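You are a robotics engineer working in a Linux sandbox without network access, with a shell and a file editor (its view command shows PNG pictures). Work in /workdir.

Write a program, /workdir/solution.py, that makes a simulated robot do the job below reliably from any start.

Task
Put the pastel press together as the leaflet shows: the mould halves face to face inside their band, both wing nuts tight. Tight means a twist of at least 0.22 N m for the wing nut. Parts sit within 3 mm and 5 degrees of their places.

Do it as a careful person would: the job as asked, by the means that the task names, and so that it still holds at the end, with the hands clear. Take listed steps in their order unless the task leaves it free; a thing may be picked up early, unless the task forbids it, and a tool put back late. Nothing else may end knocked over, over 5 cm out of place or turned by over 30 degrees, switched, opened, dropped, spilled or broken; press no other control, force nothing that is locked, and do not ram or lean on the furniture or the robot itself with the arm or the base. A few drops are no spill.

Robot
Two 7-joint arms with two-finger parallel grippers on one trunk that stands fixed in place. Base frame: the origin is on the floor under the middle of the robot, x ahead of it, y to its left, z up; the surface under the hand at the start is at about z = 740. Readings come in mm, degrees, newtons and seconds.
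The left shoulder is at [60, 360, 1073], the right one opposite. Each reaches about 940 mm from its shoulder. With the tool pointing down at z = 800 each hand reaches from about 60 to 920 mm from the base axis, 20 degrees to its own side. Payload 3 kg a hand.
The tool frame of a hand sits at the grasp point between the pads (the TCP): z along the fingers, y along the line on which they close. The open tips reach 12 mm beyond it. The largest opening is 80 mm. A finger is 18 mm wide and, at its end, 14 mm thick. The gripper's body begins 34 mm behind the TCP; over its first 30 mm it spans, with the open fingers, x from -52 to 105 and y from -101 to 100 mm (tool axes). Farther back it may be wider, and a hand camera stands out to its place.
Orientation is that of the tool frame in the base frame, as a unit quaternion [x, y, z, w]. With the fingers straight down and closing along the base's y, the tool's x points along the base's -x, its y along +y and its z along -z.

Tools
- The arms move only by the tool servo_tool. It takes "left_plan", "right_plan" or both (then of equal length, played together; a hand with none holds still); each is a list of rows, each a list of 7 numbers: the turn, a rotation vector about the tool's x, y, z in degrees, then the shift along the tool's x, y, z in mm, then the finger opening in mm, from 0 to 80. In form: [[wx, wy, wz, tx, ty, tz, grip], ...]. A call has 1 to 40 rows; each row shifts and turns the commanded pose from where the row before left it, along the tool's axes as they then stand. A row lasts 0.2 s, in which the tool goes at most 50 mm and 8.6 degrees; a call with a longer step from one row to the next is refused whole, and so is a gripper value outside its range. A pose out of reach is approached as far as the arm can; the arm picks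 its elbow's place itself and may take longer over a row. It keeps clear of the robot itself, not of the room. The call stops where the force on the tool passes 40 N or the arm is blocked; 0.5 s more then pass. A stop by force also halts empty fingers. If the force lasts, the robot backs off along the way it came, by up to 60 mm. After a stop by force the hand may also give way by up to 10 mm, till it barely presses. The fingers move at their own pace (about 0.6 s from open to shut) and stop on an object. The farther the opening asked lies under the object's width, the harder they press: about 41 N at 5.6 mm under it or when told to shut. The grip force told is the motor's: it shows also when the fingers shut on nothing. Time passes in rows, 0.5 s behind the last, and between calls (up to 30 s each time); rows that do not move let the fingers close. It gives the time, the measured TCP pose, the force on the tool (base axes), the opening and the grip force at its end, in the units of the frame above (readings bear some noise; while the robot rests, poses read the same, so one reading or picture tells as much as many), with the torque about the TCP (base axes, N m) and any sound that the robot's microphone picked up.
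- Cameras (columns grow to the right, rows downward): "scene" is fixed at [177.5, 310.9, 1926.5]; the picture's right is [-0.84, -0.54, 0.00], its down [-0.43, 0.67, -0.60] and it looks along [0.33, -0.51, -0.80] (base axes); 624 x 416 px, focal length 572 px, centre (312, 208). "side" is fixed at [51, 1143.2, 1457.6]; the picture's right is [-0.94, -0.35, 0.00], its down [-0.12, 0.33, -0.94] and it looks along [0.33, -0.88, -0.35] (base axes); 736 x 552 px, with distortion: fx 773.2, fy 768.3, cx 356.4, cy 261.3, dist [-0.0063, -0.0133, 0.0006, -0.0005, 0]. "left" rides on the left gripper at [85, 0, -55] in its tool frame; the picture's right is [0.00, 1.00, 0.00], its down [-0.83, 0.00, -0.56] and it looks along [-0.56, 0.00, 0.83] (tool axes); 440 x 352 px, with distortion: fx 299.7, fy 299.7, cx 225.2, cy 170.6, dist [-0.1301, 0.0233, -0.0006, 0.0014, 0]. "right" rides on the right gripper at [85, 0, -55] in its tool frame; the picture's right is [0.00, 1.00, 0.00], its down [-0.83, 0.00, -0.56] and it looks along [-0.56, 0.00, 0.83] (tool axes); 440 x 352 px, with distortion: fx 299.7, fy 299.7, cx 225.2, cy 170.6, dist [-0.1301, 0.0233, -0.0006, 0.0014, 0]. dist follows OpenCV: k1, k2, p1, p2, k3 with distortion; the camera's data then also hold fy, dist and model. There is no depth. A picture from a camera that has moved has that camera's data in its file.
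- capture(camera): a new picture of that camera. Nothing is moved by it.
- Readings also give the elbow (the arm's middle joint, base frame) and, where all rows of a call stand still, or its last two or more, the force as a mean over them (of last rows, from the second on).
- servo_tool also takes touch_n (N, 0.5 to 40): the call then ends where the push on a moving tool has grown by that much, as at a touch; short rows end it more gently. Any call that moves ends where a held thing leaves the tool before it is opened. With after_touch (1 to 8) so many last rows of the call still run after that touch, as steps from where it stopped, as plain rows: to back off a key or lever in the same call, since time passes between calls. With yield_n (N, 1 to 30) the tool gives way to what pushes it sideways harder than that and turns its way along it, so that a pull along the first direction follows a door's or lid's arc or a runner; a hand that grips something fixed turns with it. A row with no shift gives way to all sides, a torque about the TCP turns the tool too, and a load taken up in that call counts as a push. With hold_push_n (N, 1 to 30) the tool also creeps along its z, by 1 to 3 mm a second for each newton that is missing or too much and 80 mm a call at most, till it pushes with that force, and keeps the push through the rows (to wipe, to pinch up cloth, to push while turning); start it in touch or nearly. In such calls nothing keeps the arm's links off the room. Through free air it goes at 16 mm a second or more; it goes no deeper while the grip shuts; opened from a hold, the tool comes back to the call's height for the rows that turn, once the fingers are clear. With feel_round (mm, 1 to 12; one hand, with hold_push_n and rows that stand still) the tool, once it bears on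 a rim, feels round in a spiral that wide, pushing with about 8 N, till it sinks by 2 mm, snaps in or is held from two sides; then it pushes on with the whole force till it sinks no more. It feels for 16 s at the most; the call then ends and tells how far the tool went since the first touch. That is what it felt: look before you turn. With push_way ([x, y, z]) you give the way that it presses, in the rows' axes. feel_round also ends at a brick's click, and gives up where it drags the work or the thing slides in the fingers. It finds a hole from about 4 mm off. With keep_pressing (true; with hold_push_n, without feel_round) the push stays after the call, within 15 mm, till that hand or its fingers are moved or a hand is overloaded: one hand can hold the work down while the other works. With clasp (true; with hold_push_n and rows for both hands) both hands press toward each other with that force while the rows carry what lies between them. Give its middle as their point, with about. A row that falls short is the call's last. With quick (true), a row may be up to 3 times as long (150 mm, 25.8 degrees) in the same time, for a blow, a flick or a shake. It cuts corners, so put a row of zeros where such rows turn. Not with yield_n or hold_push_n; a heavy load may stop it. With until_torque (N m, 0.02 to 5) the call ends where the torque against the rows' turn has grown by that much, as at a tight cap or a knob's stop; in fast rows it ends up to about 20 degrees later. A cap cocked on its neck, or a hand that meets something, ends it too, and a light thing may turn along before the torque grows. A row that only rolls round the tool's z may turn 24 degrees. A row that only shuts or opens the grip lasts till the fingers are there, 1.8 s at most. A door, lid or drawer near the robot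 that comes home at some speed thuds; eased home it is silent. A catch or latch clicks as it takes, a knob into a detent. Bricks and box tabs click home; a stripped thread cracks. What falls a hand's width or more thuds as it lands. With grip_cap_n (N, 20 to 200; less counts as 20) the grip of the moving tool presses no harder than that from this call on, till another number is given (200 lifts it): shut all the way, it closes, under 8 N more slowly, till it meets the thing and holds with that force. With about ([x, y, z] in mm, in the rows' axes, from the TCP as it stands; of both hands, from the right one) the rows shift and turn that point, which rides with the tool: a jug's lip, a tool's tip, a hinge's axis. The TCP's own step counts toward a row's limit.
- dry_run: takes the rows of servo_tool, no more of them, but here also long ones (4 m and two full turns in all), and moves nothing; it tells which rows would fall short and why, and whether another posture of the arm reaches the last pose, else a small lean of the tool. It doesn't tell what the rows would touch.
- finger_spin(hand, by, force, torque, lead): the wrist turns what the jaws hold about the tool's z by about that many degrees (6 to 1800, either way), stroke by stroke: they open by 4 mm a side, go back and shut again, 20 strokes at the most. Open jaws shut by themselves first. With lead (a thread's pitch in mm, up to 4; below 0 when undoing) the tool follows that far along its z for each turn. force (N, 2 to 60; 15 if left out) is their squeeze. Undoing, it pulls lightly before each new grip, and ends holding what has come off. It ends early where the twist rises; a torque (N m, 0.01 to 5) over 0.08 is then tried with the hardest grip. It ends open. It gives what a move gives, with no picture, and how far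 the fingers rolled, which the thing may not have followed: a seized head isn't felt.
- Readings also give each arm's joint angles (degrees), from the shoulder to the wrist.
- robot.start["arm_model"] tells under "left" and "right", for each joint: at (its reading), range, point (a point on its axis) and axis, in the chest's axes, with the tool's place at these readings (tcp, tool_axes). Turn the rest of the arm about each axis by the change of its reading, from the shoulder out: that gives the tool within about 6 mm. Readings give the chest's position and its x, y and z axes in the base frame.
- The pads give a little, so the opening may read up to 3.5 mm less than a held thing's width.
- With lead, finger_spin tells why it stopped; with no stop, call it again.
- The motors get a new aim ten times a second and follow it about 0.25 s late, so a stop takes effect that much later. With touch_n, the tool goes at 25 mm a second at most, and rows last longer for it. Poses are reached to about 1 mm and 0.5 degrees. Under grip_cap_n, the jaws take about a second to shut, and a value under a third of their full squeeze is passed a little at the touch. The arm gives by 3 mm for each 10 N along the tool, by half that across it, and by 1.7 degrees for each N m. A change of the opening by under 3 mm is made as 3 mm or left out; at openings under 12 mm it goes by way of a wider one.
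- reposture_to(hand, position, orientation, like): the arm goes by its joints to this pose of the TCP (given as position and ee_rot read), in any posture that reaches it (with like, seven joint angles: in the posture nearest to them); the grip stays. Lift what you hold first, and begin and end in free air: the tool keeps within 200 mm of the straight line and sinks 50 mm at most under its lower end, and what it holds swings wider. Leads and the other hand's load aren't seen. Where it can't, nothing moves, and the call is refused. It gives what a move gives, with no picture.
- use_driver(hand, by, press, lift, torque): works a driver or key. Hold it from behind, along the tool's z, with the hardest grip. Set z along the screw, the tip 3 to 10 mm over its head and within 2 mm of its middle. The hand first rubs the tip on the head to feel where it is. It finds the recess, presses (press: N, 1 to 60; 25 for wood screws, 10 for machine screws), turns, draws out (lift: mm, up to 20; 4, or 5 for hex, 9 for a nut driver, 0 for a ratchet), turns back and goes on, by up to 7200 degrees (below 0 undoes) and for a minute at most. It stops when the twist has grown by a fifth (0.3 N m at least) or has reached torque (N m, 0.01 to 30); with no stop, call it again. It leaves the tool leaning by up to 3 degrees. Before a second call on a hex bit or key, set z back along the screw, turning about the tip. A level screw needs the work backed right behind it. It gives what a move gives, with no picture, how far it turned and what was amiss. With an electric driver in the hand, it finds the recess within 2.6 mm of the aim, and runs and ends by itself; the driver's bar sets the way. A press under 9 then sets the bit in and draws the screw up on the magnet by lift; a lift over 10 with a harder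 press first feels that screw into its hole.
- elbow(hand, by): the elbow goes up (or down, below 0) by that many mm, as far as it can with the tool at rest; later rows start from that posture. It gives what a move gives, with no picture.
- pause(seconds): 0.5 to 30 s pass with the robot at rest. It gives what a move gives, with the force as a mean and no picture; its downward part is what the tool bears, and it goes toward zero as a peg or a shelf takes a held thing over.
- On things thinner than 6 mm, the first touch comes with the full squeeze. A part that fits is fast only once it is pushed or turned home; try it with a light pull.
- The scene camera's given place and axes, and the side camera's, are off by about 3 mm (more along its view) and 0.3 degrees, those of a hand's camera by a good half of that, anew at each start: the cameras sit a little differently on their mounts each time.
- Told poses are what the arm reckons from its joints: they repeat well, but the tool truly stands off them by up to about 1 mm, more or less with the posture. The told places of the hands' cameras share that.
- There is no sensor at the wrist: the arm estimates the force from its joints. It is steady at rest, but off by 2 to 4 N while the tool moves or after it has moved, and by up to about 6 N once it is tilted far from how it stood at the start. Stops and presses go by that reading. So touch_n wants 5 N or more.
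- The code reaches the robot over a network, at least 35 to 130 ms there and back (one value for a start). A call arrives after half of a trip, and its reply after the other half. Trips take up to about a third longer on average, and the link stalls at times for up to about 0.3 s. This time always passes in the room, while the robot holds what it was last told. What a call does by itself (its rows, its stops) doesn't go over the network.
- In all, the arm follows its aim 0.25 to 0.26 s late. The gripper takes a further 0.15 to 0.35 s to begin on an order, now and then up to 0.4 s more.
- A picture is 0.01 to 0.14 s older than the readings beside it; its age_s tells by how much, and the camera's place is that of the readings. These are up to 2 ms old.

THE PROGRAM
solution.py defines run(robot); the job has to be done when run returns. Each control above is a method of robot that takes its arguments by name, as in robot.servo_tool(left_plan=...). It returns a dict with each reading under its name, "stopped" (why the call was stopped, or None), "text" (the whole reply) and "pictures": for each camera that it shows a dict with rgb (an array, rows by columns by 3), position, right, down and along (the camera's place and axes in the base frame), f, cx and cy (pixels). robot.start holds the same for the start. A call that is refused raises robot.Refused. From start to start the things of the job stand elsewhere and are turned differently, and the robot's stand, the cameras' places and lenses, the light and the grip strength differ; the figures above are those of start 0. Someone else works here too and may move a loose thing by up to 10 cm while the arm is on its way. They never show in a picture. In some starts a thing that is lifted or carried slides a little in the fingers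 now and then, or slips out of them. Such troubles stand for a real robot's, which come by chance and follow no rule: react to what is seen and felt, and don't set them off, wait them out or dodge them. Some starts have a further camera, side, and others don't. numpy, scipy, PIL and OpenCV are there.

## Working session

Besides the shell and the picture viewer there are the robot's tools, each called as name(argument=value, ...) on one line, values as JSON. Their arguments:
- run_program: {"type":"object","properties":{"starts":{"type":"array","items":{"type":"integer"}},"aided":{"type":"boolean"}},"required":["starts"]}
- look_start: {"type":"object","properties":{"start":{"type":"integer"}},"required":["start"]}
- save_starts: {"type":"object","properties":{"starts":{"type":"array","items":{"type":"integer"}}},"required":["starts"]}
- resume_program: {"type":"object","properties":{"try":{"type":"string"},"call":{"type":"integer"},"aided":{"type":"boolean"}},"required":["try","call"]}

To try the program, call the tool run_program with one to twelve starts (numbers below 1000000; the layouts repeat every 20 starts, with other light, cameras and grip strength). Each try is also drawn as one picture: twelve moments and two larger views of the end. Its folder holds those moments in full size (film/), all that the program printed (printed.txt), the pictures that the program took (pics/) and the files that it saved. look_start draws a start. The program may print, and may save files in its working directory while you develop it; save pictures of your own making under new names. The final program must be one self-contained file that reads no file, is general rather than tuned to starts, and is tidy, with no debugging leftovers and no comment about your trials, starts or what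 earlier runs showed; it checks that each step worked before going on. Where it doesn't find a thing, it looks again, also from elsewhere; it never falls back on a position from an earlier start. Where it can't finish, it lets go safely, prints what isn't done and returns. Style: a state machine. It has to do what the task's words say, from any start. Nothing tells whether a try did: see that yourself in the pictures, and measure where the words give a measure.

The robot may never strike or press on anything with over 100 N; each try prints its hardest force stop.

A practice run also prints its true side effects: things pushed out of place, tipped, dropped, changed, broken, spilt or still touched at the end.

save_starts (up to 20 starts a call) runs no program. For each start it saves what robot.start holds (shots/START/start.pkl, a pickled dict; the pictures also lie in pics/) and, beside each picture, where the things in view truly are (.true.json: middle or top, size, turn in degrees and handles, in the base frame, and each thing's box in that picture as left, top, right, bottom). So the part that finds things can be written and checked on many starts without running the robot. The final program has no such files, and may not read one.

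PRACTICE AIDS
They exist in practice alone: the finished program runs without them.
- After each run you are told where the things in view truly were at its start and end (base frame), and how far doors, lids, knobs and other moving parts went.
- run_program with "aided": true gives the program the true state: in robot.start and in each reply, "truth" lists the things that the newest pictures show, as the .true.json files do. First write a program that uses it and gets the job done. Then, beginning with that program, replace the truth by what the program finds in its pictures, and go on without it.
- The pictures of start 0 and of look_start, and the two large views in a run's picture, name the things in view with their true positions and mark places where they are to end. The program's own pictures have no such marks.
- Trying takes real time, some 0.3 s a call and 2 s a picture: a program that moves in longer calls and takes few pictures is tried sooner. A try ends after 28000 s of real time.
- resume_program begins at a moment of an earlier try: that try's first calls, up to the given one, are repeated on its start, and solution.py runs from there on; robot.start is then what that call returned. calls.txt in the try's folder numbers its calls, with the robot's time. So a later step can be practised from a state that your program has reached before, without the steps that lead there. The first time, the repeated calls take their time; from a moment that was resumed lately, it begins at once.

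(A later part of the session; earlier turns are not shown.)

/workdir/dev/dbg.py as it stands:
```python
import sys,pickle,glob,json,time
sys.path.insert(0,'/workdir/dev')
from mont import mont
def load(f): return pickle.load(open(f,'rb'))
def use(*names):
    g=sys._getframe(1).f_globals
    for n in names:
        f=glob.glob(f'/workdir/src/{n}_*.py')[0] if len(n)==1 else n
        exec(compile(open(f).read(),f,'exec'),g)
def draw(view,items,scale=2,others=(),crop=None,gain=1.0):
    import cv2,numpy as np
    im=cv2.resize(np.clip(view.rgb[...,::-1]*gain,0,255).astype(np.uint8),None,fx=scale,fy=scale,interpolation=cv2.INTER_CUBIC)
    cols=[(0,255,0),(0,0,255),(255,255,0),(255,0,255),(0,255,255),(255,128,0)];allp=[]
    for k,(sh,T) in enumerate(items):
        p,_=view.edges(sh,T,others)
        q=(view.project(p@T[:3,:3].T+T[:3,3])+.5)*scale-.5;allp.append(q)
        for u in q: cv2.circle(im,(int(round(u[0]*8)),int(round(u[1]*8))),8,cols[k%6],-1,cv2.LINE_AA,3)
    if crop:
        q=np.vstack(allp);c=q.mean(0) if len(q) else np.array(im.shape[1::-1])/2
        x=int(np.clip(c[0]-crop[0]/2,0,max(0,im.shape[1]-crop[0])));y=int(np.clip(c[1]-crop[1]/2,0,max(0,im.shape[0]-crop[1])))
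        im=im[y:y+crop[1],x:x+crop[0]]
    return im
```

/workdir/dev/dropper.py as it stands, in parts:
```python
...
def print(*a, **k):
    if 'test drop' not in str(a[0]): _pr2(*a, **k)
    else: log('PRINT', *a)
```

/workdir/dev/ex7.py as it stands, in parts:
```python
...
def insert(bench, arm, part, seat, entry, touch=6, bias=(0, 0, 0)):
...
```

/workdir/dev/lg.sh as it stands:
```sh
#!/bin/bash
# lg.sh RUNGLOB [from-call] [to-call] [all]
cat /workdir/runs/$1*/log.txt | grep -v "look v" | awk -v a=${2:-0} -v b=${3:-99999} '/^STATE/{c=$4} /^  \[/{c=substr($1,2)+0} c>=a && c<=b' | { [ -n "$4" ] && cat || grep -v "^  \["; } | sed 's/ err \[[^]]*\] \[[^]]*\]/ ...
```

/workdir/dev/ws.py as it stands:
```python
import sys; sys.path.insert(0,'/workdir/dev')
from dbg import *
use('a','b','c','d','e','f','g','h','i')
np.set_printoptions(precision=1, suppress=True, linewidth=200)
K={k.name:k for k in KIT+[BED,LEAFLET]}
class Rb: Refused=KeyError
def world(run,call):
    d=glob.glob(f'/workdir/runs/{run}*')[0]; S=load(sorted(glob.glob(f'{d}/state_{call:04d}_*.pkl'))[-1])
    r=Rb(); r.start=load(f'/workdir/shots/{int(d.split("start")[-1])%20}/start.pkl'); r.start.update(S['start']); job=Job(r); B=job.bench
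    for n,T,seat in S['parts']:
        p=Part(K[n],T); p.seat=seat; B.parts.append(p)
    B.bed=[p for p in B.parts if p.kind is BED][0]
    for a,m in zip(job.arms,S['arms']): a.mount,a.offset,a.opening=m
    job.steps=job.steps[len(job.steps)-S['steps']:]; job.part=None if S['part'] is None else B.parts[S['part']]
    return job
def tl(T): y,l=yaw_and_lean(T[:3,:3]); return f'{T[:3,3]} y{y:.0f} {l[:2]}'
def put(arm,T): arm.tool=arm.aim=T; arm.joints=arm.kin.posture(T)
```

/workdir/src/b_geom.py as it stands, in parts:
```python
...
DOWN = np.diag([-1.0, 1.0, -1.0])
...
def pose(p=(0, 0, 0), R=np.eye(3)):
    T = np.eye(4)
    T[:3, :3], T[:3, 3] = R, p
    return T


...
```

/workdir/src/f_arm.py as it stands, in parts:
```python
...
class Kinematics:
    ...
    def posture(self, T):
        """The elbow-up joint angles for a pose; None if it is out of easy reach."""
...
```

```bash
cd /workdir && dev/lg.sh 029_start34 441 448 all | cut -c1-230; grep -h "40 N\|passes\|force on the tool" runs/029_start34/log.txt | grep -v "changed by as much" | cut -c1-520 | sed 's/  */ /g'; dev/lg.sh 029_start34 | grep -A8 "build_in call 372"
cat > tmp/x.py <<'E'
import sys; sys.path.insert(0,'/workdir/dev')
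from ws import *
job=world('029_start39',32)
for p in [(420,-620,1030),(560,-700,1030),(600,-700,1030),(640,-640,1030),(500,-780,1000)]: print(p,job.right.kin.posture(pose(p,DOWN)))
for p in [(420,300,1030),(600,420,1030),(640,400,1030),(660,360,1030)]: print(p,job.left.kin.posture(pose(p,DOWN)))
E
python3 tmp/x.py
```

```text
 [441] r n1 -> [486.9 -715.1 752. ] yaw 11.7 lean [0. 0.] F [1.9 -1.5 3.1] Tq [0.2 0.3 -0.1] gap 42.7 q [-59 37 17 122 -25 24 -34] 
 [442] r n6 {'touch_n': 15} -> [486.1 -715.2 781.2] yaw 11.7 lean [0.1 0.0] F [1.9 -1.4 -0.9] Tq [0.2 0.1 -0.1] gap 42.7 q [-61 33 19 124 -23 27 -36] 
hand 71 v119 [416.2 -229.9 31.7] tilt 119.4 [-12.6 -0.0 -1.4] rv [-47.4 46.9 -80.6]
> set_down call 443 wing nut
 [444] r n28 -> [487.6 -706.6 832.9] yaw 10.2 lean [0.3 0.3] F [1.1 -1.7 0. ] Tq [0.2 0.1 -0.0] gap 14.3 q [-62 25 22 126 -18 32 -37] ['stopped in row 6 (right hand): the held thing left the tool; the
SETBACK set_down Setback("the right arm didn't get there: stopped in row 6 (right hand): the held thing left the tool; the commanded pose is now the measured one")
PRINT setback in set_down: the right arm didn't get there: stopped in row 6 (right hand): the held thing left the tool; the commanded pose is now the measured one
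> recover call 444 wing nut
 [445] r n10 {'touch_n': 20} -> [487.7 -706. 871.6] yaw 10.2 lean [0.3 0.3] F [2. -0.5 -2.3] Tq [0.0 0.3 -0.1] gap 0.0 q [-64 20 24 127 -14 36 -40] 
 [446] r n27 -> [548.7 -298.4 783.2] yaw 9.9 lean [-4.5 28.9] F [0.7 -2.1 1.3] Tq [0.3 0.0 -0.0] gap 0.0 q [-23 39 31 114 -22 64 13] 
hand 13 v120 [-0.9 -173.7 27.2] tilt 90.0 [-11.9 -0.0 -1.2 ] rv [-47.4 46.9 -80.6]
SETBACK recover Setback("the wing nut isn't in the fingers as it should be")
PRINT setback in recover: the wing nut isn't in the fingers as it should be
> recover call 447 wing nut
 [448] r n6 -> [569.4 -293.9 821.9] yaw 9.9 lean [-4.5 28.9] F [0.7 -1.4 -0.5] Tq [0.0 0.2 -0.2] gap 0.0 q [-23 37 33 110 -20 70 12] 
> next_part call 448 wing nut
> locate call 448 wing nut
 [544] r n8 {'touch_n': 9} -> [ 547.2 -303.4 766. ] yaw 45.52 lean [ 17.72 -17.48] err [-0.06 -0.2 1.74] [-0.12 0.04 0.04] F [ 1.2 -1.8 -0.4] Tq [0.13 0.2 0.13] gap 56.7 q [-32 36 23 142 -43 -12 -17] ['stops so far: 1, the hardest at 40 N', 'stopped in row 8 (right hand): the force on the tool passed its limit at 40 N (the readings are from after the stop); the commanded pose is now the measured one']
 [545] r n1 -> [ 547. -303.4 766. ] yaw 45.52 lean [ 17.72 -17.48] err [-0.2 0. 0. ] [0. 0. 0.] F [ 1.4 -1.8 -0.2] Tq [0.16 0.22 0.13] gap 41.3 q [-32 36 23 142 -43 -12 -17] ['stops so far: 1, the hardest at 40 N']
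 [546] r n6 {'touch_n': 15} -> [ 547.5 -303.5 795.5] yaw 45.56 lean [ 17.85 -17.44] err [ 0.3 -0.1 -0.5] [0.11 0.02 0.07] F [ 2.2 -1. -0.9] Tq [ 0.17 0.2 -0.07] gap 41.3 q [-41 32 32 144 -44 -7 -16] ['stops so far: 1, the hardest at 40 N']
 [548] r n25 -> [ 550.5 -300. 788.9] yaw -44.30 lean [32.72 33.5 ] err [-0.52 0.28 -0.02] [-0.14 -0.16 0.15] F [ 1.6 -2.6 -1.1] Tq [ 0.28 0.15 -0.38] gap 41.3 q [-42 48 40 111 1 67 42] ['stops so far: 1, the hardest at 40 N']
 [550] r n3 -> [ 550.7 -300.1 782.8] yaw -44.30 lean [32.83 33.45] err [-0.44 0.32 -0.8 ] [ 0.16 -0.05 -0.02] F [ 1.9 -2.3 1.8] Tq [ 0.1 0.17 -0.09] gap 41.3 q [-41 49 40 110 1 67 42] ['stops so far: 1, the hardest at 40 N']
 [553] r n1 -> [ 550.6 -300.7 771.9] yaw -44.30 lean [32.72 33.5 ] err [0. 0. 0.] [0. 0. 0.] F [ 1.7 -1.9 -0.1] Tq [ 0.28 0.32 -0.18] gap 57.5 q [-40 50 39 110 0 66 42] ['stops so far: 1, the hardest at 40 N']
 [554] r n6 -> [ 574.2 -323.5 802.4] yaw -44.30 lean [32.72 33.5 ] err [ 0.12 0.13 -0.29] [0. 0. 0.] F [ 0.8 -2.4 -0.9] Tq [ 0.27 0.32 -0.37] gap 57.5 q [-41 49 39 105 1 72 41] ['stops so far: 1, the hardest at 40 N']
 [555] r n19 -> [ 547.5 -321.3 833.7] yaw -90.16 lean [ 6.16 -0.01] err [ 1.03 -0.23 0.76] [ 0.16 0.01 -0.16] F [2.5 0. 1.1] Tq [-0.01 0.27 -0.07] gap 79.9 q [-26 18 28 140 -5 24 95] ['stops so far: 1, the hardest at 40 N']
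 [557] r n23 -> [ 569.6 -286.8 832.2] yaw 30.08 lean [-2.71 5.21] err [-0.02 0.15 -0.74] [0.3 0.02 0.06] F [ 1.1 -2.4 0.9] Tq [ 0.15 0.19 -0.14] gap 79.9 q [-36 28 43 128 -34 41 2] ['stops so far: 1, the hardest at 40 N']
 [559] r n1 -> [ 569.6 -286.8 832.3] yaw 29.94 lean [-2.7 5.21] err [-0.02 0.15 -0.64] [ 0.3 0.01 -0.08] F [ 0.8 -2.4 1. ] Tq [ 0.16 0.16 -0.14] gap 57.0 q [-36 28 43 128 -34 41 2] ['stops so far: 1, the hardest at 40 N']
 [560] r n19 -> [ 550.2 -299.4 811.5] yaw -62.42 lean [0.06 0.1 ] err [-0.63 0.5 0.31] [ 0.06 0.1 -0.17] F [2.7 0.1 0.6] Tq [0. 0.41 0.03] gap 57.0 q [-20 22 24 137 -22 24 85] ['stops so far: 1, the hardest at 40 N']
 [562] r n2 -> [ 550.2 -300.5 799.4] yaw -61.85 lean [0.06 0.1 ] err [-0.76 -0.27 0.13] [0.06 0.1 0.17] F [1.8 0.2 1.1] Tq [-0.09 0.29 -0.08] gap 57.0 q [-20 24 24 137 -25 23 86] ['stops so far: 1, the hardest at 40 N']
 [563] r n2 -> [ 551.8 -300. 792.8] yaw -61.85 lean [0.06 0.1 ] err [ 0.84 0.23 -0.47] [0.06 0.1 0.17] F [ 1.2 -0.5 1.7] Tq [ 0.09 0.14 -0.08] gap 57.0 q [-20 25 23 136 -26 23 87] ['stops so far: 1, the hardest at 40 N']
 [564] r n8 {'touch_n': 9} -> [ 551.8 -300. 766.5] yaw -62.01 lean [-0.22 -0.14] err [ 0.84 0.23 -0.24] [-0.22 -0.14 0.02] F [1.8 0.1 1.3] Tq [-0.13 0.32 0. ] gap 57.0 q [-16 29 19 135 -29 20 90] ['stops so far: 1, the hardest at 40 N']
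 [565] r n1 -> [ 551.8 -300.1 766.5] yaw -62.01 lean [-0.22 -0.14] err [ 0.84 0.13 -0.24] [-0.22 -0.14 0.02] F [ 1.5 -0.5 1.4] Tq [-0.07 0.32 -0.01] gap 42.7 q [-16 29 19 135 -29 20 90] ['stops so far: 1, the hardest at 40 N']
 [566] r n6 {'touch_n': 15} -> [ 551.3 -300.3 796.8] yaw -62.01 lean [-0.37 -0.18] err [ 0.34 -0.07 0.06] [-0.37 -0.18 0.02] F [ 1.3 -0.4 -1.3] Tq [ 0.14 0.25 -0.15] gap 42.7 q [-19 24 22 136 -25 23 87] ['stops so far: 1, the hardest at 40 N']
 [568] r n34 -> [ 732. -367.1 900.3] yaw 109.12 lean [-0.16 -0.03] err [0.06 0.75 0.96] [-0.07 0.07 -0.28] F [ 0.9 -1.2 0.2] Tq [0.18 0.07 0.01] gap 42.7 q [-41 45 49 96 -39 58 -87] ['stops so far: 1, the hardest at 40 N']
 [570] r n2 -> [ 732.9 -368. 894.6] yaw 109.54 lean [-0.16 -0.03] err [-0.54 0.19 0.33] [-0.21 -0.03 0.15] F [ 1.7 -1.3 0.2] Tq [ 0.09 0.3 -0.08] gap 42.7 q [-41 45 48 96 -40 57 -88] ['stops so far: 1, the hardest at 40 N']
 [571] r n2 -> [ 733.6 -368.8 890.2] yaw 109.54 lean [ 0.15 -0.39] err [ 0.16 -0.61 -0.57] [ 0.1 -0.38 0.15] F [0.6 0. 0.9] Tq [0.06 0.15 0. ] gap 42.7 q [-41 46 48 96 -40 56 -88] ['stops so far: 1, the hardest at 40 N']
 [574] r n2 {'touch_n': 7} -> [ 733. -368.7 882.1] yaw 109.54 lean [ 0.15 -0.39] err [0. 0. 2.33] [ 0. -0. -0.] F [-2.8 -2.6 6.1] Tq [0.21 0.18 0.08] gap 42.7 q [-40 46 48 96 -40 56 -87] ['stops so far: 1, the hardest at 40 N']
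 [575] r n20 {'until_torque': 0.5} -> [ 733.8 -370.1 881.1] yaw -70.46 lean [-0.18 0.55] err [-1. 0.5 1.95] [-0.03 0.16 -0. ] F [-7.8 0.1 6.8] Tq [-0.02 0.23 0. ] gap 42.7 q [-15 36 16 97 -12 49 77] ['stops so far: 1, the hardest at 40 N']
 [576] r n1 -> [ 733.7 -370.1 881.1] yaw -70.46 lean [-0.18 0.55] err [-1.1 0.5 1.95] [-0.03 0.16 -0. ] F [ 2.2 -0.2 1.2] Tq [ 0.02 0.29 -0.05] gap 55.6 q [-15 36 16 97 -12 49 77] ['stops so far: 1, the hardest at 40 N']
 [577] r n6 -> [ 737.4 -371.7 922.6] yaw -70.62 lean [-0.18 0.55] err [ 2.6 -1.1 -1.55] [-0.03 0.16 -0.16] F [ 1.2 -0.9 -1. ] Tq [ 0.07 0.18 -0.15] gap 55.6 q [-15 33 16 96 -11 54 76] ['stops so far: 1, the hardest at 40 N']
 [579] r n19 -> [ 734.4 -229.2 920.1] yaw 30.02 lean [ 0.31 -0.27] err [-0.33 0.18 0.34] [ 0.31 -0.27 0.02] F [ 1.4 -0.5 0.5] Tq [-0.03 0.05 -0.12] gap 55.6 q [-17 39 34 93 -25 56 -5] ['stops so far: 1, the hardest at 40 N']
 [581] r n3 -> [ 734.6 -230.9 902. ] yaw 30.02 lean [-0.03 0.11] err [ 0.26 0.04 -0.29] [-0.03 0.11 0.02] F [ 1.3 -0.3 0.9] Tq [0. 0.32 0.03] gap 55.6 q [-17 40 33 93 -26 55 -4] ['stops so far: 1, the hardest at 40 N']
 [582] r n7 {'touch_n': 10} -> [ 734.3 -230. 878. ] yaw 30.02 lean [-0.03 0.11] err [-0.04 0.94 0.43] [-0.03 0.11 0.02] F [ 1.6 -0.2 0.7] Tq [-0.02 0.1 0.02] gap 55.6 q [-16 42 32 93 -27 53 -4] ['stops so far: 1, the hardest at 40 N']
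 [583] r n2 -> [ 734.7 -230.4 877.3] yaw -12.52 lean [0.14 0.22] err [0.36 0.54 0.01] [ 0.14 0.22 -0.25] F [ 2.5 -0.5 1.8] Tq [ 0.1 0.3 -0.06] gap 55.6 q [-10 40 25 94 -21 51 35] ['stops so far: 1, the hardest at 40 N']
 [584] r n1 -> [ 734.7 -230.5 877.1] yaw -12.40 lean [0.14 0.22] err [ 0.36 0.44 -0.19] [ 0.14 0.22 -0.13] F [ 2.3 -0.4 1.6] Tq [ 0.1 0.28 -0.07] gap 27.5 q [-10 40 25 94 -21 51 35] ['stops so far: 1, the hardest at 40 N']
 [585] r n5 {'until_torque': 0.3} -> [ 734.5 -230.3 877.5] yaw -95.43 lean [0.09 0.24] err [0.16 0.64 0.21] [ 0.09 0.24 -0.43] F [ 2.9 -0.4 -0.1] Tq [ 0.08 0.29 -0.05] gap 27.8 q [ 2 38 10 94 -8 49 111] ['stops so far: 1, the hardest at 40 N']
 [586] r n1 -> [ 734.4 -230.3 877.5] yaw -95.19 lean [0.09 0.24] err [0.06 0.64 0.21] [ 0.09 0.24 -0.19] F [ 2.5 -0.8 0.2] Tq [ 0.11 0.32 -0.04] gap 55.6 q [ 2 38 11 94 -8 49 111] ['stops so far: 1, the hardest at 40 N']
 [587] r n9 -> [ 734.2 -230.5 877.9] yaw 102.82 lean [-0.02 0.16] err [-0.14 0.44 0.61] [-0.02 0.16 0.25] F [ 2.5 -0.6 0.6] Tq [-0.02 0.33 -0.02] gap 55.6 q [-25 48 45 92 -39 57 -70] ['stops so far: 1, the hardest at 40 N']
 [588] r n1 -> [ 734.2 -230.1 877.5] yaw 102.59 lean [-0.02 0.16] err [-0.14 0.84 0.21] [-0.02 0.16 0.02] F [ 2.2 -1.7 0.2] Tq [0.14 0.24 0.04] gap 27.8 q [-25 48 45 92 -39 57 -70] ['stops so far: 1, the hardest at 40 N']
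 [589] r n12 {'until_torque': 0.3} -> [ 734.7 -230.1 877.7] yaw -95.11 lean [0.25 0.23] err [0.36 0.84 0.41] [ 0.25 0.23 -0.11] F [ 2.1 0.1 -0.7] Tq [ 0.17 0.22 -0.16] gap 27.8 q [ 2 38 11 94 -8 49 111] ['stops so far: 1, the hardest at 40 N']
 [590] r n1 -> [ 734.1 -230.7 877.8] yaw -94.94 lean [-0.14 0.49] err [-0.24 0.24 0.51] [-0.14 0.49 0.06] F [ 0.9 -0.5 0.4] Tq [ 0.09 0.3 -0.09] gap 55.9 q [ 2 38 10 94 -8 50 111] ['stops so far: 1, the hardest at 40 N']
 [591] r n9 -> [ 734.3 -230.8 877.5] yaw 103.49 lean [-0.25 0.05] err [-0.04 0.14 0.21] [-0.25 0.05 0.59] F [ 2.1 -0.2 0.2] Tq [ 0.07 0.25 -0.1 ] gap 55.9 q [-26 48 45 92 -39 57 -71] ['stops so far: 1, the hardest at 40 N']
 [592] r n1 -> [ 734.4 -230.6 877.4] yaw 102.91 lean [-0.25 0.05] err [0.06 0.34 0.11] [-0.25 0.05 0.02] F [1.3 0.2 0.2] Tq [-0.02 0.26 -0.23] gap 27.8 q [-25 48 45 92 -39 57 -70] ['stops so far: 1, the hardest at 40 N']
 [593] r n12 {'until_torque': 0.3} -> [ 734.5 -230.9 877. ] yaw -94.94 lean [0.01 0.16] err [ 0.16 0.04 -0.29] [0.01 0.16 0.06] F [2.3 0. 0.5] Tq [ 0.14 0.26 -0.02] gap 27.8 q [ 1 38 12 94 -9 49 111] ['stops so far: 1, the hardest at 40 N']
 [594] r n1 -> [ 734.4 -231. 877. ] yaw -94.78 lean [0.01 0.16] err [ 0.06 -0.06 -0.29] [0.01 0.16 0.22] F [ 1.7 -0.7 0.3] Tq [ 0.14 0.25 -0.04] gap 55.9 q [ 1 38 12 94 -9 49 111] ['stops so far: 1, the hardest at 40 N']
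 [595] r n9 -> [ 734.2 -229.6 878.3] yaw 103.65 lean [-0.25 0.05] err [-0.14 1.34 1.01] [-0.25 0.05 0.59] F [2.2 0. 0.2] Tq [-0.01 0.31 -0.1 ] gap 55.9 q [-25 48 45 92 -39 57 -71] ['stops so far: 1, the hardest at 40 N']
 [596] r n1 -> [ 734.8 -230.3 877.2] yaw 102.91 lean [-0.25 0.05] err [ 0.46 0.64 -0.09] [-0.25 0.05 -0.14] F [2.3 0.1 0.5] Tq [0.12 0.34 0.01] gap 27.8 q [-25 48 44 92 -38 57 -71] ['stops so far: 1, the hardest at 40 N']
 [597] r n12 {'until_torque': 0.3} -> [ 734.8 -231.1 877.2] yaw -94.78 lean [0.01 0.16] err [ 0.46 -0.16 -0.09] [0.01 0.16 0.22] F [1.9 0.8 1. ] Tq [-0.08 0.26 -0.15] gap 28.1 q [ 1 38 11 94 -9 49 111] ['stops so far: 1, the hardest at 40 N']
 [598] r n1 -> [ 734.4 -230.9 877.2] yaw -94.78 lean [0.01 0.16] err [ 0.06 0.04 -0.09] [0.01 0.16 0.22] F [1.8 0.5 0.6] Tq [-0.04 0.29 -0.15] gap 55.9 q [ 1 38 11 94 -9 49 111] ['stops so far: 1, the hardest at 40 N']
 [599] r n9 -> [ 734.6 -231.2 877.4] yaw 103.24 lean [-0.27 0.21] err [ 0.26 -0.26 0.11] [-0.27 0.21 0.02] F [ 1.8 -0.9 -0.1] Tq [ 0.14 0.24 -0.08] gap 55.9 q [-25 48 45 92 -39 57 -71] ['stops so far: 1, the hardest at 40 N']
 [600] r n1 -> [ 734.5 -230.7 877.5] yaw 103.24 lean [-0.27 0.21] err [0.16 0.24 0.21] [-0.27 0.21 0.02] F [ 2.1 -1.3 -0.4] Tq [ 0.18 0.28 -0.09] gap 28.1 q [-25 48 45 92 -39 57 -71] ['stops so far: 1, the hardest at 40 N']
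 [601] r n12 {'until_torque': 0.3} -> [ 734.5 -230.8 877.6] yaw -94.94 lean [0.08 0.08] err [0.16 0.14 0.31] [0.08 0.08 0.06] F [ 3.3 0.5 -1. ] Tq [0.14 0.28 0.01] gap 28.1 q [ 1 38 12 94 -9 49 111] ['stops so far: 1, the hardest at 40 N']
 [602] r n1 -> [ 734.5 -230.9 877.6] yaw -94.94 lean [0.01 0.16] err [0.16 0.04 0.31] [0.01 0.16 0.06] F [ 2.6 -0.7 0.1] Tq [ 0.13 0.26 -0.04] gap 55.9 q [ 1 38 12 94 -9 49 111] ['stops so far: 1, the hardest at 40 N']
 [603] r n9 -> [ 734.3 -231. 877.4] yaw 103.40 lean [-0.2 0.3] err [-0.04 -0.06 0.11] [-0.2 0.3 0.34] F [ 1.1 -1.1 0.1] Tq [ 0.11 0.23 -0.13] gap 55.9 q [-26 48 46 92 -39 57 -71] ['stops so far: 1, the hardest at 40 N']
 [604] r n1 -> [ 735. -230.2 877.3] yaw 103.32 lean [-0.18 0.14] err [0.66 0.74 0.01] [-0.18 0.14 0.27] F [ 1.2 -1.4 0.2] Tq [ 0.14 0.23 -0.12] gap 28.1 q [-26 48 45 92 -39 57 -71] ['stops so far: 1, the hardest at 40 N']
 [605] r n10 {'until_torque': 0.3} -> [ 734.6 -230.6 877.5] yaw -66.90 lean [-0.03 0.16] err [0.26 0.34 0.21] [-0.03 0.16 -0.2 ] F [ 3. -1.3 -0.2] Tq [0.28 0.27 0.06] gap 28.4 q [ -3 38 16 94 -13 50 86] ['stops so far: 1, the hardest at 40 N']
 [606] r n1 -> [ 734.5 -230.6 877.6] yaw -66.84 lean [-0.03 0.16] err [0.16 0.34 0.31] [-0.03 0.16 -0.13] F [ 1.4 -2.1 0.4] Tq [0.28 0.21 0.02] gap 56.2 q [ -3 38 17 94 -13 50 85] ['stops so far: 1, the hardest at 40 N']
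 [607] r n6 -> [ 734. -230.5 921.5] yaw -66.84 lean [-0.03 0.16] err [-0.34 0.44 -0.79] [-0.03 0.16 -0.13] F [ 2.9 -0.8 -2. ] Tq [-0.02 0.37 -0.22] gap 56.2 q [ -4 34 17 93 -12 54 85] ['stops so far: 1, the hardest at 40 N']
 [608] r n18 -> [ 733.7 -371.1 923.8] yaw 30.38 lean [-0.11 -0.03] err [ 0.51 -0.16 1.48] [-0.11 -0.03 0.38] F [ 1.3 -0.1 0.7] Tq [ 0.09 0.21 -0.04] gap 56.2 q [-28 35 32 97 -22 55 -18] ['stops so far: 1, the hardest at 40 N']
 [610] r n3 -> [ 733.2 -370.3 901.5] yaw 29.80 lean [-0.11 -0.03] err [-0.27 0.43 -0.47] [-0.11 -0.03 -0.2 ] F [ 2.3 -1.9 0.8] Tq [0.08 0.35 0.06] gap 56.2 q [-27 37 31 97 -23 52 -17] ['stops so far: 1, the hardest at 40 N']
 [611] r n7 {'touch_n': 10} -> [ 733.7 -370.5 877. ] yaw 29.80 lean [-0.11 -0.03] err [ 0.23 0.23 -0.43] [-0.11 -0.03 -0.2 ] F [ 0.9 -0.6 1. ] Tq [ 0.02 0.08 -0.02] gap 56.2 q [-26 39 30 97 -24 50 -16] ['stops so far: 1, the hardest at 40 N']
 [612] r n2 -> [ 733.8 -371.6 877.1] yaw -13.44 lean [0.13 0.1 ] err [ 0.33 -0.87 0.13] [ 0.13 0.1 -0.52] F [ 1.3 -0.4 0.5] Tq [ 0.11 0.28 -0.14] gap 56.2 q [-21 37 22 98 -18 49 23] ['stops so far: 1, the hardest at 40 N']
 [613] r n1 -> [ 733.6 -370.8 876.1] yaw -13.10 lean [0.01 0.11] err [ 0.13 -0.07 -0.87] [ 0.01 0.11 -0.18] F [ 0.7 -1.6 1.4] Tq [ 0.28 0.24 -0.07] gap 28.1 q [-21 37 23 98 -18 49 23] ['stops so far: 1, the hardest at 40 N']
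 [614] r n5 {'until_torque': 0.3} -> [ 733.6 -371. 876.3] yaw -95.59 lean [0.17 0.15] err [ 0.13 -0.27 -0.67] [ 0.17 0.15 -0.59] F [ 1.2 1. -0.3] Tq [-0.04 0.04 -0.07] gap 28.4 q [-8 35 8 98 -6 48 98] ['stops so far: 1, the hardest at 40 N']
 [615] r n1 -> [ 733.5 -370.8 876.3] yaw -95.11 lean [0.17 0.15] err [ 0.03 -0.07 -0.67] [ 0.17 0.15 -0.11] F [1.3 0.8 0.4] Tq [-0.06 0.12 -0.16] gap 56.2 q [-8 35 8 98 -6 48 98] ['stops so far: 1, the hardest at 40 N']
< truncated lines 76-193 >
...hardest at 40 N']
 [781] r n4 -> [ 734.7 -231.3 875.5] yaw -53.75 lean [0.1 0.2] err [-0.16 -0.17 -0.39] [ 0.1 0.2 -0.46] F [1.2 0.1 0.8] Tq [ 0.14 0.08 -0.12] gap 55.9 q [18 38 -9 94 8 49 60] ['stops so far: 1, the hardest at 40 N']
 [782] r n1 -> [ 734.6 -231.4 875.6] yaw -53.08 lean [0.1 0.2] err [-0.26 -0.27 -0.29] [0.1 0.2 0.21] F [0.5 0.1 0.7] Tq [ 0.14 0.05 -0.13] gap 27.8 q [18 38 -9 94 7 49 60] ['stops so far: 1, the hardest at 40 N']
 [784] r n42 {'until_torque': 0.22} -> [ 734.5 -231. 875.8] yaw -94.62 lean [ 0.32 -0.01] err [-0.36 0.13 -0.09] [ 0.32 -0.01 0.38] F [2.9 1.1 0.6] Tq [0.19 0.08 0. ] gap 28.1 q [ 25 38 -16 94 14 49 97] ['stops so far: 1, the hardest at 40 N']
 [785] r n1 -> [ 734.5 -231. 875.8] yaw -94.62 lean [ 0.32 -0.01] err [-0.36 0.13 -0.09] [ 0.32 -0.01 0.38] F [1.1 0. 0.2] Tq [ 0.19 0.09 -0.04] gap 55.9 q [ 25 38 -16 94 14 49 97] ['stops so far: 1, the hardest at 40 N']
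 [786] r n9 -> [ 734.7 -231. 876.4] yaw 104.13 lean [ 0.02 -0.16] err [-0.16 0.13 0.51] [ 0.02 -0.16 0.75] F [0.7 0.4 0.5] Tq [0.14 0.15 0.01] gap 55.9 q [ -6 39 20 94 -16 50 -84] ['stops so far: 1, the hardest at 40 N']
 [787] r n1 -> [ 734.8 -231.3 876.3] yaw 103.40 lean [ 0.02 -0.16] err [-0.06 -0.17 0.41] [ 0.02 -0.16 0.02] F [ 0.7 0.8 -0.9] Tq [0.13 0.15 0. ] gap 28.1 q [ -6 39 20 94 -16 50 -83] ['stops so far: 1, the hardest at 40 N']
 [791] r n175 {'until_torque': 0.22} -> [ 734.7 -230.7 875.3] yaw -19.81 lean [ 0.23 -0.04] err [-0.16 0.43 -0.59] [ 0.19 -0.14 51.48] F [1.3 0.4 0.8] Tq [0.1 0.35 0. ] gap 28.1 q [13 37 -3 94 2 48 29] ['stops so far: 1, the hardest at 40 N', 'stopped in row 4 (right hand): the torque grew by the amount asked; the commanded pose is now the measured one']
 [793] r n52 {'until_torque': 0.22} -> [ 735.1 -230.7 875.8] yaw -71.04 lean [ 0.03 -0.16] err [ 0.24 0.43 -0.09] [ 0.03 -0.16 0.25] F [2.4 1.6 0.3] Tq [ 0.07 0.21 -0.02] gap 28.1 q [ 21 38 -12 94 10 49 76] ['stops so far: 1, the hardest at 40 N']
 [794] r n1 -> [ 735.1 -231. 875.7] yaw -71.04 lean [ 0.03 -0.16] err [ 0.24 0.13 -0.19] [ 0.03 -0.16 0.25] F [1.7 0.2 0.2] Tq [ 0.05 0.2 -0.07] gap 56.2 q [ 21 38 -12 94 10 49 76] ['stops so far: 1, the hardest at 40 N']
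 [795] r n6 -> [ 734.7 -230.3 920.5] yaw -71.45 lean [-0.04 -0.25] err [-0.16 0.83 -0.39] [-0.04 -0.25 -0.16] F [ 1.4 -0.8 0.2] Tq [ 0.22 0.2 -0.13] gap 56.2 q [ 22 34 -13 94 9 53 77] ['stops so far: 1, the hardest at 40 N']
 [796] r n19 -> [ 733.2 -372.5 921. ] yaw 29.55 lean [-0.11 -0.03] err [-0.63 -1.37 0.06] [-0.11 -0.03 -0.45] F [ 1.4 0.9 -0.1] Tq [-0.1 0.28 -0.08] gap 56.2 q [ -3 31 2 98 -2 52 -30] ['stops so far: 1, the hardest at 40 N']
 [798] r n3 -> [ 733.4 -370.8 901.1] yaw 30.02 lean [-0.11 -0.03] err [-0.45 0.38 0.33] [-0.11 -0.03 0.02] F [ 0.7 -0.8 1. ] Tq [0.2 0.15 0. ] gap 56.2 q [ -3 33 2 98 -2 49 -30] ['stops so far: 1, the hardest at 40 N']
 [799] r n7 {'touch_n': 10} -> [ 733.5 -370.8 875.4] yaw 30.02 lean [-0.11 -0.03] err [-0.35 0.38 -0.05] [-0.11 -0.03 0.02] F [0. 0.6 1.4] Tq [0.08 0.11 0.11] gap 56.2 q [ -3 35 2 98 -2 47 -30] ['stops so far: 1, the hardest at 40 N']
 [800] r n4 -> [ 733.3 -370.5 876.1] yaw 104.38 lean [0. 0.] err [-0.55 0.68 0.33] [0. 0. 0.43] F [ 1.1 0.6 -0.6] Tq [ 0.01 0.11 -0.05] gap 56.2 q [-15 36 16 98 -13 48 -98] ['stops so far: 1, the hardest at 40 N']
 [801] r n1 -> [ 733.4 -371. 876. ] yaw 104.22 lean [0. 0.] err [-0.45 0.18 0.23] [0. 0. 0.27] F [ 1.2 0.1 -1.4] Tq [ 0.13 0.16 -0.03] gap 28.1 q [-15 36 16 98 -12 48 -98] ['stops so far: 1, the hardest at 40 N']
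 [804] r n199 {'until_torque': 0.22} -> [ 733.3 -370.3 875.9] yaw -0.69 lean [ 0.11 -0.12] err [-0.55 0.88 0.13] [-0.01 -0.18 93.36] F [ 0.5 -0.1 -0.5] Tq [0.15 0.02 0.09] gap 28.1 q [ 2 35 -3 98 2 47 -2] ['stops so far: 1, the hardest at 40 N', 'stopped in row 27 (right hand): the torque grew by the amount asked; the commanded pose is now the measured one']
 [806] r n94 {'until_torque': 0.22} -> [ 734. -370.4 876. ] yaw -46.31 lean [0.09 0.21] err [0.15 0.78 0.23] [ 0.17 0.16 47.74] F [ 1.1 -0.1 -0.2] Tq [0.28 0.24 0.06] gap 28.1 q [ 9 36 -11 98 9 48 40] ['stops so far: 1, the hardest at 40 N', 'stopped in row 8 (right hand): the torque grew by the amount asked; the commanded pose is now the measured one']
 [808] r n48 {'until_torque': 0.22} -> [ 734. -370.8 876. ] yaw -93.40 lean [-0. -0.16] err [0.15 0.38 0.23] [-0.01 -0.16 0.64] F [ 1. -1. 0.4] Tq [ 0.21 0.16 -0.06] gap 28.4 q [ 16 37 -20 98 16 48 83] ['stops so far: 1, the hardest at 40 N']
 [809] r n1 -> [ 734. -370.8 876.1] yaw -93.73 lean [-0.01 -0.16] err [0.15 0.38 0.33] [-0.01 -0.16 0.32] F [ 1.5 -0.6 0.1] Tq [ 0.15 0.25 -0.09] gap 56.4 q [ 16 37 -20 98 16 48 83] ['stops so far: 1, the hardest at 40 N']
 [810] r n6 -> [ 733.8 -371.8 920.4] yaw -93.73 lean [0. 0.] err [-0.05 -0.62 -0.37] [0. 0. 0.32] F [ 1.5 -0.9 -1.2] Tq [ 0.26 0.17 -0.11] gap 56.4 q [ 17 33 -21 97 14 53 84] ['stops so far: 1, the hardest at 40 N']
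 [811] r n22 -> [ 735. -230.9 920.4] yaw 29.91 lean [-0.11 -0.03] err [ 0.01 0.28 -0.32] [-0.11 -0.03 -0.09] F [ 1.8 -0.1 0.5] Tq [ 0.22 0.22 -0.07] gap 56.4 q [ 8 33 3 94 -2 53 -18] ['stops so far: 1, the hardest at 40 N']
 [813] r n3 -> [ 734.9 -231.1 901.2] yaw 29.91 lean [-0.11 -0.03] err [0.17 0.24 0.35] [-0.11 -0.03 -0.09] F [ 1.3 -0.9 0.6] Tq [0.15 0.18 0.04] gap 56.4 q [ 8 35 3 94 -2 51 -18] ['stops so far: 1, the hardest at 40 N']
 [814] r n7 {'touch_n': 10} -> [ 734.2 -231.4 875.9] yaw 29.91 lean [-0.11 -0.03] err [-0.53 -0.06 0.4 ] [-0.11 -0.03 -0.09] F [ 1.2 -0.2 -0.2] Tq [0.06 0.32 0.05] gap 56.4 q [ 8 37 3 94 -2 49 -18] ['stops so far: 1, the hardest at 40 N']
 [815] r n4 -> [ 733.8 -231.7 875.6] yaw -52.98 lean [ 0.21 -0.1 ] err [-0.93 -0.36 -0.25] [ 0.21 -0.1 -0.35] F [ 1.2 -0.4 0.5] Tq [ 0.13 0.11 -0.04] gap 56.4 q [ 21 38 -12 95 10 49 58] ['stops so far: 1, the hardest at 40 N']
 [816] r n1 -> [ 734.3 -231. 876.1] yaw -52.31 lean [ 0.21 -0.1 ] err [-0.43 0.34 0.25] [ 0.21 -0.1 0.31] F [ 0.4 -0.3 0.1] Tq [0.16 0.05 0. ] gap 28.4 q [ 21 38 -11 94 10 49 58] ['stops so far: 1, the hardest at 40 N']
 [818] r n43 {'until_torque': 0.22} -> [ 733.6 -231.2 876.2] yaw -94.94 lean [ 0.16 -0.01] err [-1.13 0.14 0.35] [ 0.16 -0.01 0.06] F [ 1.4 -1. 0.2] Tq [ 0.22 0.21 -0.08] gap 27.8 q [ 27 39 -19 94 16 50 96] ['stops so far: 1, the hardest at 40 N']
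 [819] r n1 -> [ 734.6 -230.7 876.5] yaw -94.94 lean [ 0.16 -0.01] err [-0.13 0.64 0.65] [ 0.16 -0.01 0.06] F [ 0.6 -1.6 0.7] Tq [ 0.17 0.13 -0.11] gap 55.6 q [ 27 39 -19 94 16 50 97] ['stops so far: 1, the hardest at 40 N']
 [820] r n9 -> [ 734.4 -231.1 875.7] yaw 103.24 lean [ 0.25 -0.05] err [-0.33 0.24 -0.15] [ 0.25 -0.05 0.18] F [ 0.8 -0.3 0.6] Tq [0.19 0.19 0.03] gap 55.6 q [ -4 38 17 94 -14 49 -84] ['stops so far: 1, the hardest at 40 N']
 [821] r n1 -> [ 734.3 -231. 875.7] yaw 103.07 lean [ 0.25 -0.05] err [-0.43 0.34 -0.15] [ 0.25 -0.05 0.02] F [1. 0. 1.] Tq [0.2 0.26 0.02] gap 27.8 q [ -4 38 17 94 -14 49 -84] ['stops so far: 1, the hardest at 40 N']
 [824] r n174 {'until_torque': 0.22} -> [ 734.3 -231.3 875.7] yaw 19.23 lean [0.23 0.04] err [-0.43 0.04 -0.15] [ 0.21 -0.15 89.85] F [ 1.3 0.5 -0.3] Tq [0.04 0.22 0.12] gap 28.1 q [10 37 0 95 0 48 -8] ['stops so far: 1, the hardest at 40 N', 'stopped in row 6 (right hand): the torque grew by the amount asked; the commanded pose is now the measured one']
 [825] r n90 {'until_torque': 0.22} -> [ 733.9 -231.3 875.8] yaw 6.77 lean [0.11 0.01] err [-0.83 0.04 -0.05] [ 0.1 -0.07 77.39] F [ 0. -0.9 1. ] Tq [0.22 0.11 0.2 ] gap 22.1 q [12 37 -2 94 2 48 3] ['stops so far: 1, the hardest at 40 N', 'stopped in row 15 (right hand): the torque grew by the amount asked; the commanded pose is now the measured one']
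 [826] r n78 {'until_torque': 0.22} -> [ 734.4 -230.7 876.3] yaw -12.74 lean [0.13 0.1 ] err [-0.33 0.64 0.45] [ 0.17 0.03 57.88] F [ 0.4 0.9 -0.3] Tq [0.07 0.06 0.2 ] gap 25.1 q [15 37 -5 94 4 49 21] ['stops so far: 1, the hardest at 40 N', 'stopped in row 22 (right hand): the torque grew by the amount asked; the commanded pose is now the measured one']
 [827] r n58 {'until_torque': 0.22} -> [ 734.5 -230.6 876.3] yaw -13.21 lean [0.13 0.1 ] err [-0.23 0.74 0.45] [ 0.17 0.03 57.41] F [-0.1 -1. -0.3] Tq [0.11 0.2 0.23] gap 24.6 q [15 37 -5 94 4 49 21] ['stops so far: 1, the hardest at 40 N', 'stopped in row 3 (right hand): the torque grew by the amount asked; the commanded pose is now the measured one']
 [828] r n58 {'until_torque': 0.22} -> [ 734.7 -230.4 875.7] yaw -26.96 lean [0.16 0.2 ] err [-0.03 0.94 -0.15] [ 0.23 0.12 43.66] F [1.2 0. 0.7] Tq [0.1 0.18 0.02] gap 26.2 q [17 38 -8 94 6 49 34] ['stops so far: 1, the hardest at 40 N', 'stopped in row 17 (right hand): the torque grew by the amount asked; the commanded pose is now the measured one']
 [829] r n44 {'until_torque': 0.22} -> [ 734. -231.9 875.6] yaw -30.85 lean [0.06 0.22] err [-0.73 -0.56 -0.25] [ 0.14 0.19 39.77] F [ 1.1 -0.4 0. ] Tq [ 0. 0.25 -0.05] gap 35.9 q [18 37 -8 94 7 49 38] ['stops so far: 1, the hardest at 40 N', 'stopped in row 6 (right hand): the torque grew by the amount asked; the commanded pose is now the measured one']
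 [830] r n40 {'until_torque': 0.22} -> [ 734.9 -230.1 875.7] yaw -32.63 lean [0.03 0.11] err [ 0.17 1.24 -0.15] [ 0.07 0.1 37.99] F [ 1.6 -1.6 0.1] Tq [0.21 0.28 0.42] gap 27.3 q [18 38 -9 94 7 49 40] ['stops so far: 1, the hardest at 40 N', 'stopped in row 5 (right hand): the torque grew by the amount asked; the commanded pose is now the measured one']
 [831] r n1 -> [ 734.9 -230.1 875.6] yaw -33.61 lean [-0.08 0.14] err [ 0. 0. -0.1] [-0.11 0.03 -0.98] F [ 1.1 -1.5 0.1] Tq [ 0.27 0.16 -0.07] gap 55.9 q [18 38 -9 94 7 49 40] ['stops so far: 1, the hardest at 40 N']
 [832] r n6 -> [ 735. -230. 920.8] yaw -32.63 lean [0.03 0.11] err [0.1 0.1 0.1] [0. 0. 0.] F [ 0. -0.6 -0.5] Tq [ 0.15 0.17 -0.09] gap 55.9 q [19 34 -9 93 6 53 40] ['stops so far: 1, the hardest at 40 N']
 [833] r n14 -> [ 734.1 -371.9 920.6] yaw 30.02 lean [-0.11 -0.03] err [ 0.41 -0.57 -0.31] [-0.11 -0.03 0.02] F [ 0.9 -0.8 0.4] Tq [ 0.23 0.22 -0.02] gap 55.9 q [ 0 31 -1 97 0 52 -31] ['stops so far: 1, the hardest at 40 N']
 [835] r n3 -> [ 733.1 -370.9 900.8] yaw 29.91 lean [-0.11 -0.03] err [-0.3 0.15 0.09] [-0.11 -0.03 -0.09] F [ 0.9 -0.6 1.1] Tq [ 0.16 0.03 -0.17] gap 55.9 q [ 0 33 -1 98 0 50 -31] ['stops so far: 1, the hardest at 40 N']
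 [836] r n7 {'touch_n': 10} -> [ 733.1 -370.5 876. ] yaw 29.91 lean [-0.11 -0.03] err [-0.3 0.55 0.37] [-0.11 -0.03 -0.09] F [1. 0.1 1.5] Tq [0.05 0.2 0.04] gap 55.9 q [ 0 35 0 98 0 47 -31] ['stops so far: 1, the hardest at 40 N']
 [837] r n4 -> [ 733.1 -370.5 876.2] yaw 108.14 lean [0.13 0.19] err [-0.3 0.55 0.49] [0.14 0.18 0.52] F [ 1.1 -0.2 0.6] Tq [0.11 0.24 0.01] gap 55.9 q [ -13 36 14 98 -11 48 -102] ['stops so far: 1, the hardest at 40 N']
 [838] r n1 -> [ 733.1 -370.7 875.6] yaw 107.82 lean [0.2 0.28] err [-0.3 0.35 -0.11] [0.2 0.28 0.2 ] F [ 1.4 -0.5 0.3] Tq [ 0.18 0.32 -0.05] gap 28.1 q [ -13 36 14 98 -11 48 -102] ['stops so far: 1, the hardest at 40 N']
 [839] r n199 {'until_torque': 0.22} -> [ 733. -370.4 875.8] yaw 88.87 lean [0.24 0.08] err [-0.4 0.65 0.09] [ 0.13 -0.38 179.25] F [ 1.2 -1. 0.1] Tq [0.05 0.21 0.39] gap 27.3 q [-10 36 11 98 -8 47 -85] ['stops so far: 1, the hardest at 40 N', 'stopped in row 22 (right hand): the torque grew by the amount asked; the commanded pose is now the measured one']
 [840] r n1 -> [ 733. -370.4 875.8] yaw 87.89 lean [0.24 0.08] err [0. 0. 0.] [-0. 0. -0.97] F [ 1.5 -1.1 0.3] Tq [ 0.24 0.25 -0.09] gap 56.4 q [-10 35 10 98 -8 47 -84] ['stops so far: 1, the hardest at 40 N']
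 [841] r n6 -> [ 733.5 -370.5 920.9] yaw 88.87 lean [ 0.16 -0. ] err [ 0.5 -0.1 0.1] [-0.08 -0.08 -0. ] F [ 1.6 -1. -0.4] Tq [ 0.17 0.32 -0.23] gap 56.4 q [-11 32 11 97 -7 52 -85] ['stops so far: 1, the hardest at 40 N']
 [842] r n13 -> [ 735. -231.2 920.5] yaw 29.91 lean [-0.14 0.08] err [ 0.15 -0.14 -0.16] [-0.14 0.08 -0.09] F [ 0.9 -1.1 1.6] Tq [ 0.28 0.22 -0.05] gap 56.4 q [ 8 33 4 94 -2 53 -18] ['stops so far: 1, the hardest at 40 N']
 [844] r n3 -> [ 734.7 -231. 901.3] yaw 29.91 lean [-0.14 0.08] err [-0.05 0.19 0.49] [-0.14 0.08 -0.09] F [ 1.5 -0.7 1. ] Tq [ 0.17 0.34 -0.01] gap 56.4 q [ 8 35 4 94 -3 51 -18] ['stops so far: 1, the hardest at 40 N']
 [845] r n7 {'touch_n': 10} -> [ 734.5 -230.6 875.7] yaw 29.91 lean [-0.14 0.08] err [-0.25 0.59 0.38] [-0.14 0.08 -0.09] F [ 0.7 -0.5 0.7] Tq [ 0.22 0.3 -0.05] gap 56.4 q [ 8 37 3 94 -3 49 -17] ['stops so far: 1, the hardest at 40 N']
 [846] r n3 -> [ 734.5 -231. 875.9] yaw -18.89 lean [ 0.11 -0.02] err [-0.25 0.19 0.09] [ 0.11 -0.02 -0.21] F [ 0.9 -0.6 0.3] Tq [ 0.06 0.16 -0.01] gap 56.4 q [15 37 -5 94 4 49 27] ['stops so far: 1, the hardest at 40 N']
 [847] r n1 -> [ 734.5 -230.7 875.9] yaw -18.64 lean [ 0.11 -0.02] err [-0.25 0.49 0.09] [ 0.11 -0.02 0.04] F [ 0.5 -0.6 0.7] Tq [0.03 0.05 0.02] gap 28.4 q [15 37 -5 94 4 49 27] ['stops so far: 1, the hardest at 40 N']
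 [848] r n77 {'until_torque': 0.22} -> [ 734.2 -230.4 876.2] yaw -38.43 lean [ 0.18 -0.18] err [-0.55 0.79 0.39] [ 0.07 -0.26 56.57] F [ 2.3 -0.5 -0.7] Tq [0.15 0.38 0.45] gap 24.3 q [18 37 -9 94 7 49 45] ['stops so far: 1, the hardest at 40 N', 'stopped in row 23 (right hand): the torque grew by the amount asked; the commanded pose is now the measured one']
 [849] r n1 -> [ 734.1 -230.4 876.2] yaw -39.26 lean [ 0.18 -0.18] err [-0.1 0. 0. ] [ 0. 0. -0.83] F [ 2.6 -0.2 0.3] Tq [0.09 0.4 0.05] gap 56.2 q [18 37 -9 94 7 49 46] ['stops so far: 1, the hardest at 40 N']
 [850] r n6 -> [ 734. -230.4 921.6] yaw -38.43 lean [ 0.07 -0.15] err [-0.2 0. 0.4] [-0.11 0.04 -0. ] F [ 1.4 -0.6 -0.6] Tq [ 0.19 0.25 -0.1 ] gap 56.2 q [19 33 -9 94 6 53 46] ['stops so far: 1, the hardest at 40 N']
 [851] r n26 -> [ 419.9 -619.6 1029.9] yaw -0.11 lean [-0.11 0. ] err [-0.1 0.4 -0.1] [-0.11 0. -0.11] F [ 1.3 -0.3 -0.4] Tq [ 0.06 0.3 -0.03] gap 56.2 q [ -6 -17 -29 141 -10 54 -28] ['stops so far: 1, the hardest at 40 N']
> build_in call 372 wing nut
hand 64 v104 [-64.4 -0.8 124.1] tilt 16.0 [5.6 0.2 26.6] rv [119.6 -119.4 -14.8]
bed 40 v104 [-0.8 0.7 0.1] tilt 0.0 [62.4 18.5 152.5] rv [-176.6 -31.1 -2.7 ]
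> start_thread call 379 wing nut
SETBACK start_thread Refused('row 1 steps farther than a row can; nothing moved')
PRINT setback in start_thread: row 1 steps farther than a row can; nothing moved
> recover call 380 wing nut
hand 44 v105 [4.4 -193.6 21.2 ] tilt 26.7 [14.4 -0.0 20.6] rv [103.7 -103.2 -37.9]
> next_part call 388 wing nut
(420, -620, 1030) [-35.9 -15.   -0.  141.6  -0.   53.4 -35.9]
(560, -700, 1030) [-34.2  11.8  -0.  109.5   0.   58.8 -34.2]
(600, -700, 1030) [-32.2  17.5  -0.  101.3   0.   61.2 -32.2]
(640, -640, 1030) [-25.8  18.5  -0.   99.8   0.   61.7 -25.8]
(500, -780, 1000) [-43.7  14.3  -0.  110.6   0.   55.1 -43.7]
(420, 300, 1030) [  9.5 -29.8   0.  154.6   0.   55.2   9.5]
(600, 420, 1030) [ -6.3   1.6   0.  122.9   0.   55.5  -6.3]
(640, 400, 1030) [ -3.9   7.9   0.  114.7   0.   57.4  -3.9]
(660, 360, 1030) [  0.   11.    0.  110.5   0.   58.5   0. ]
```

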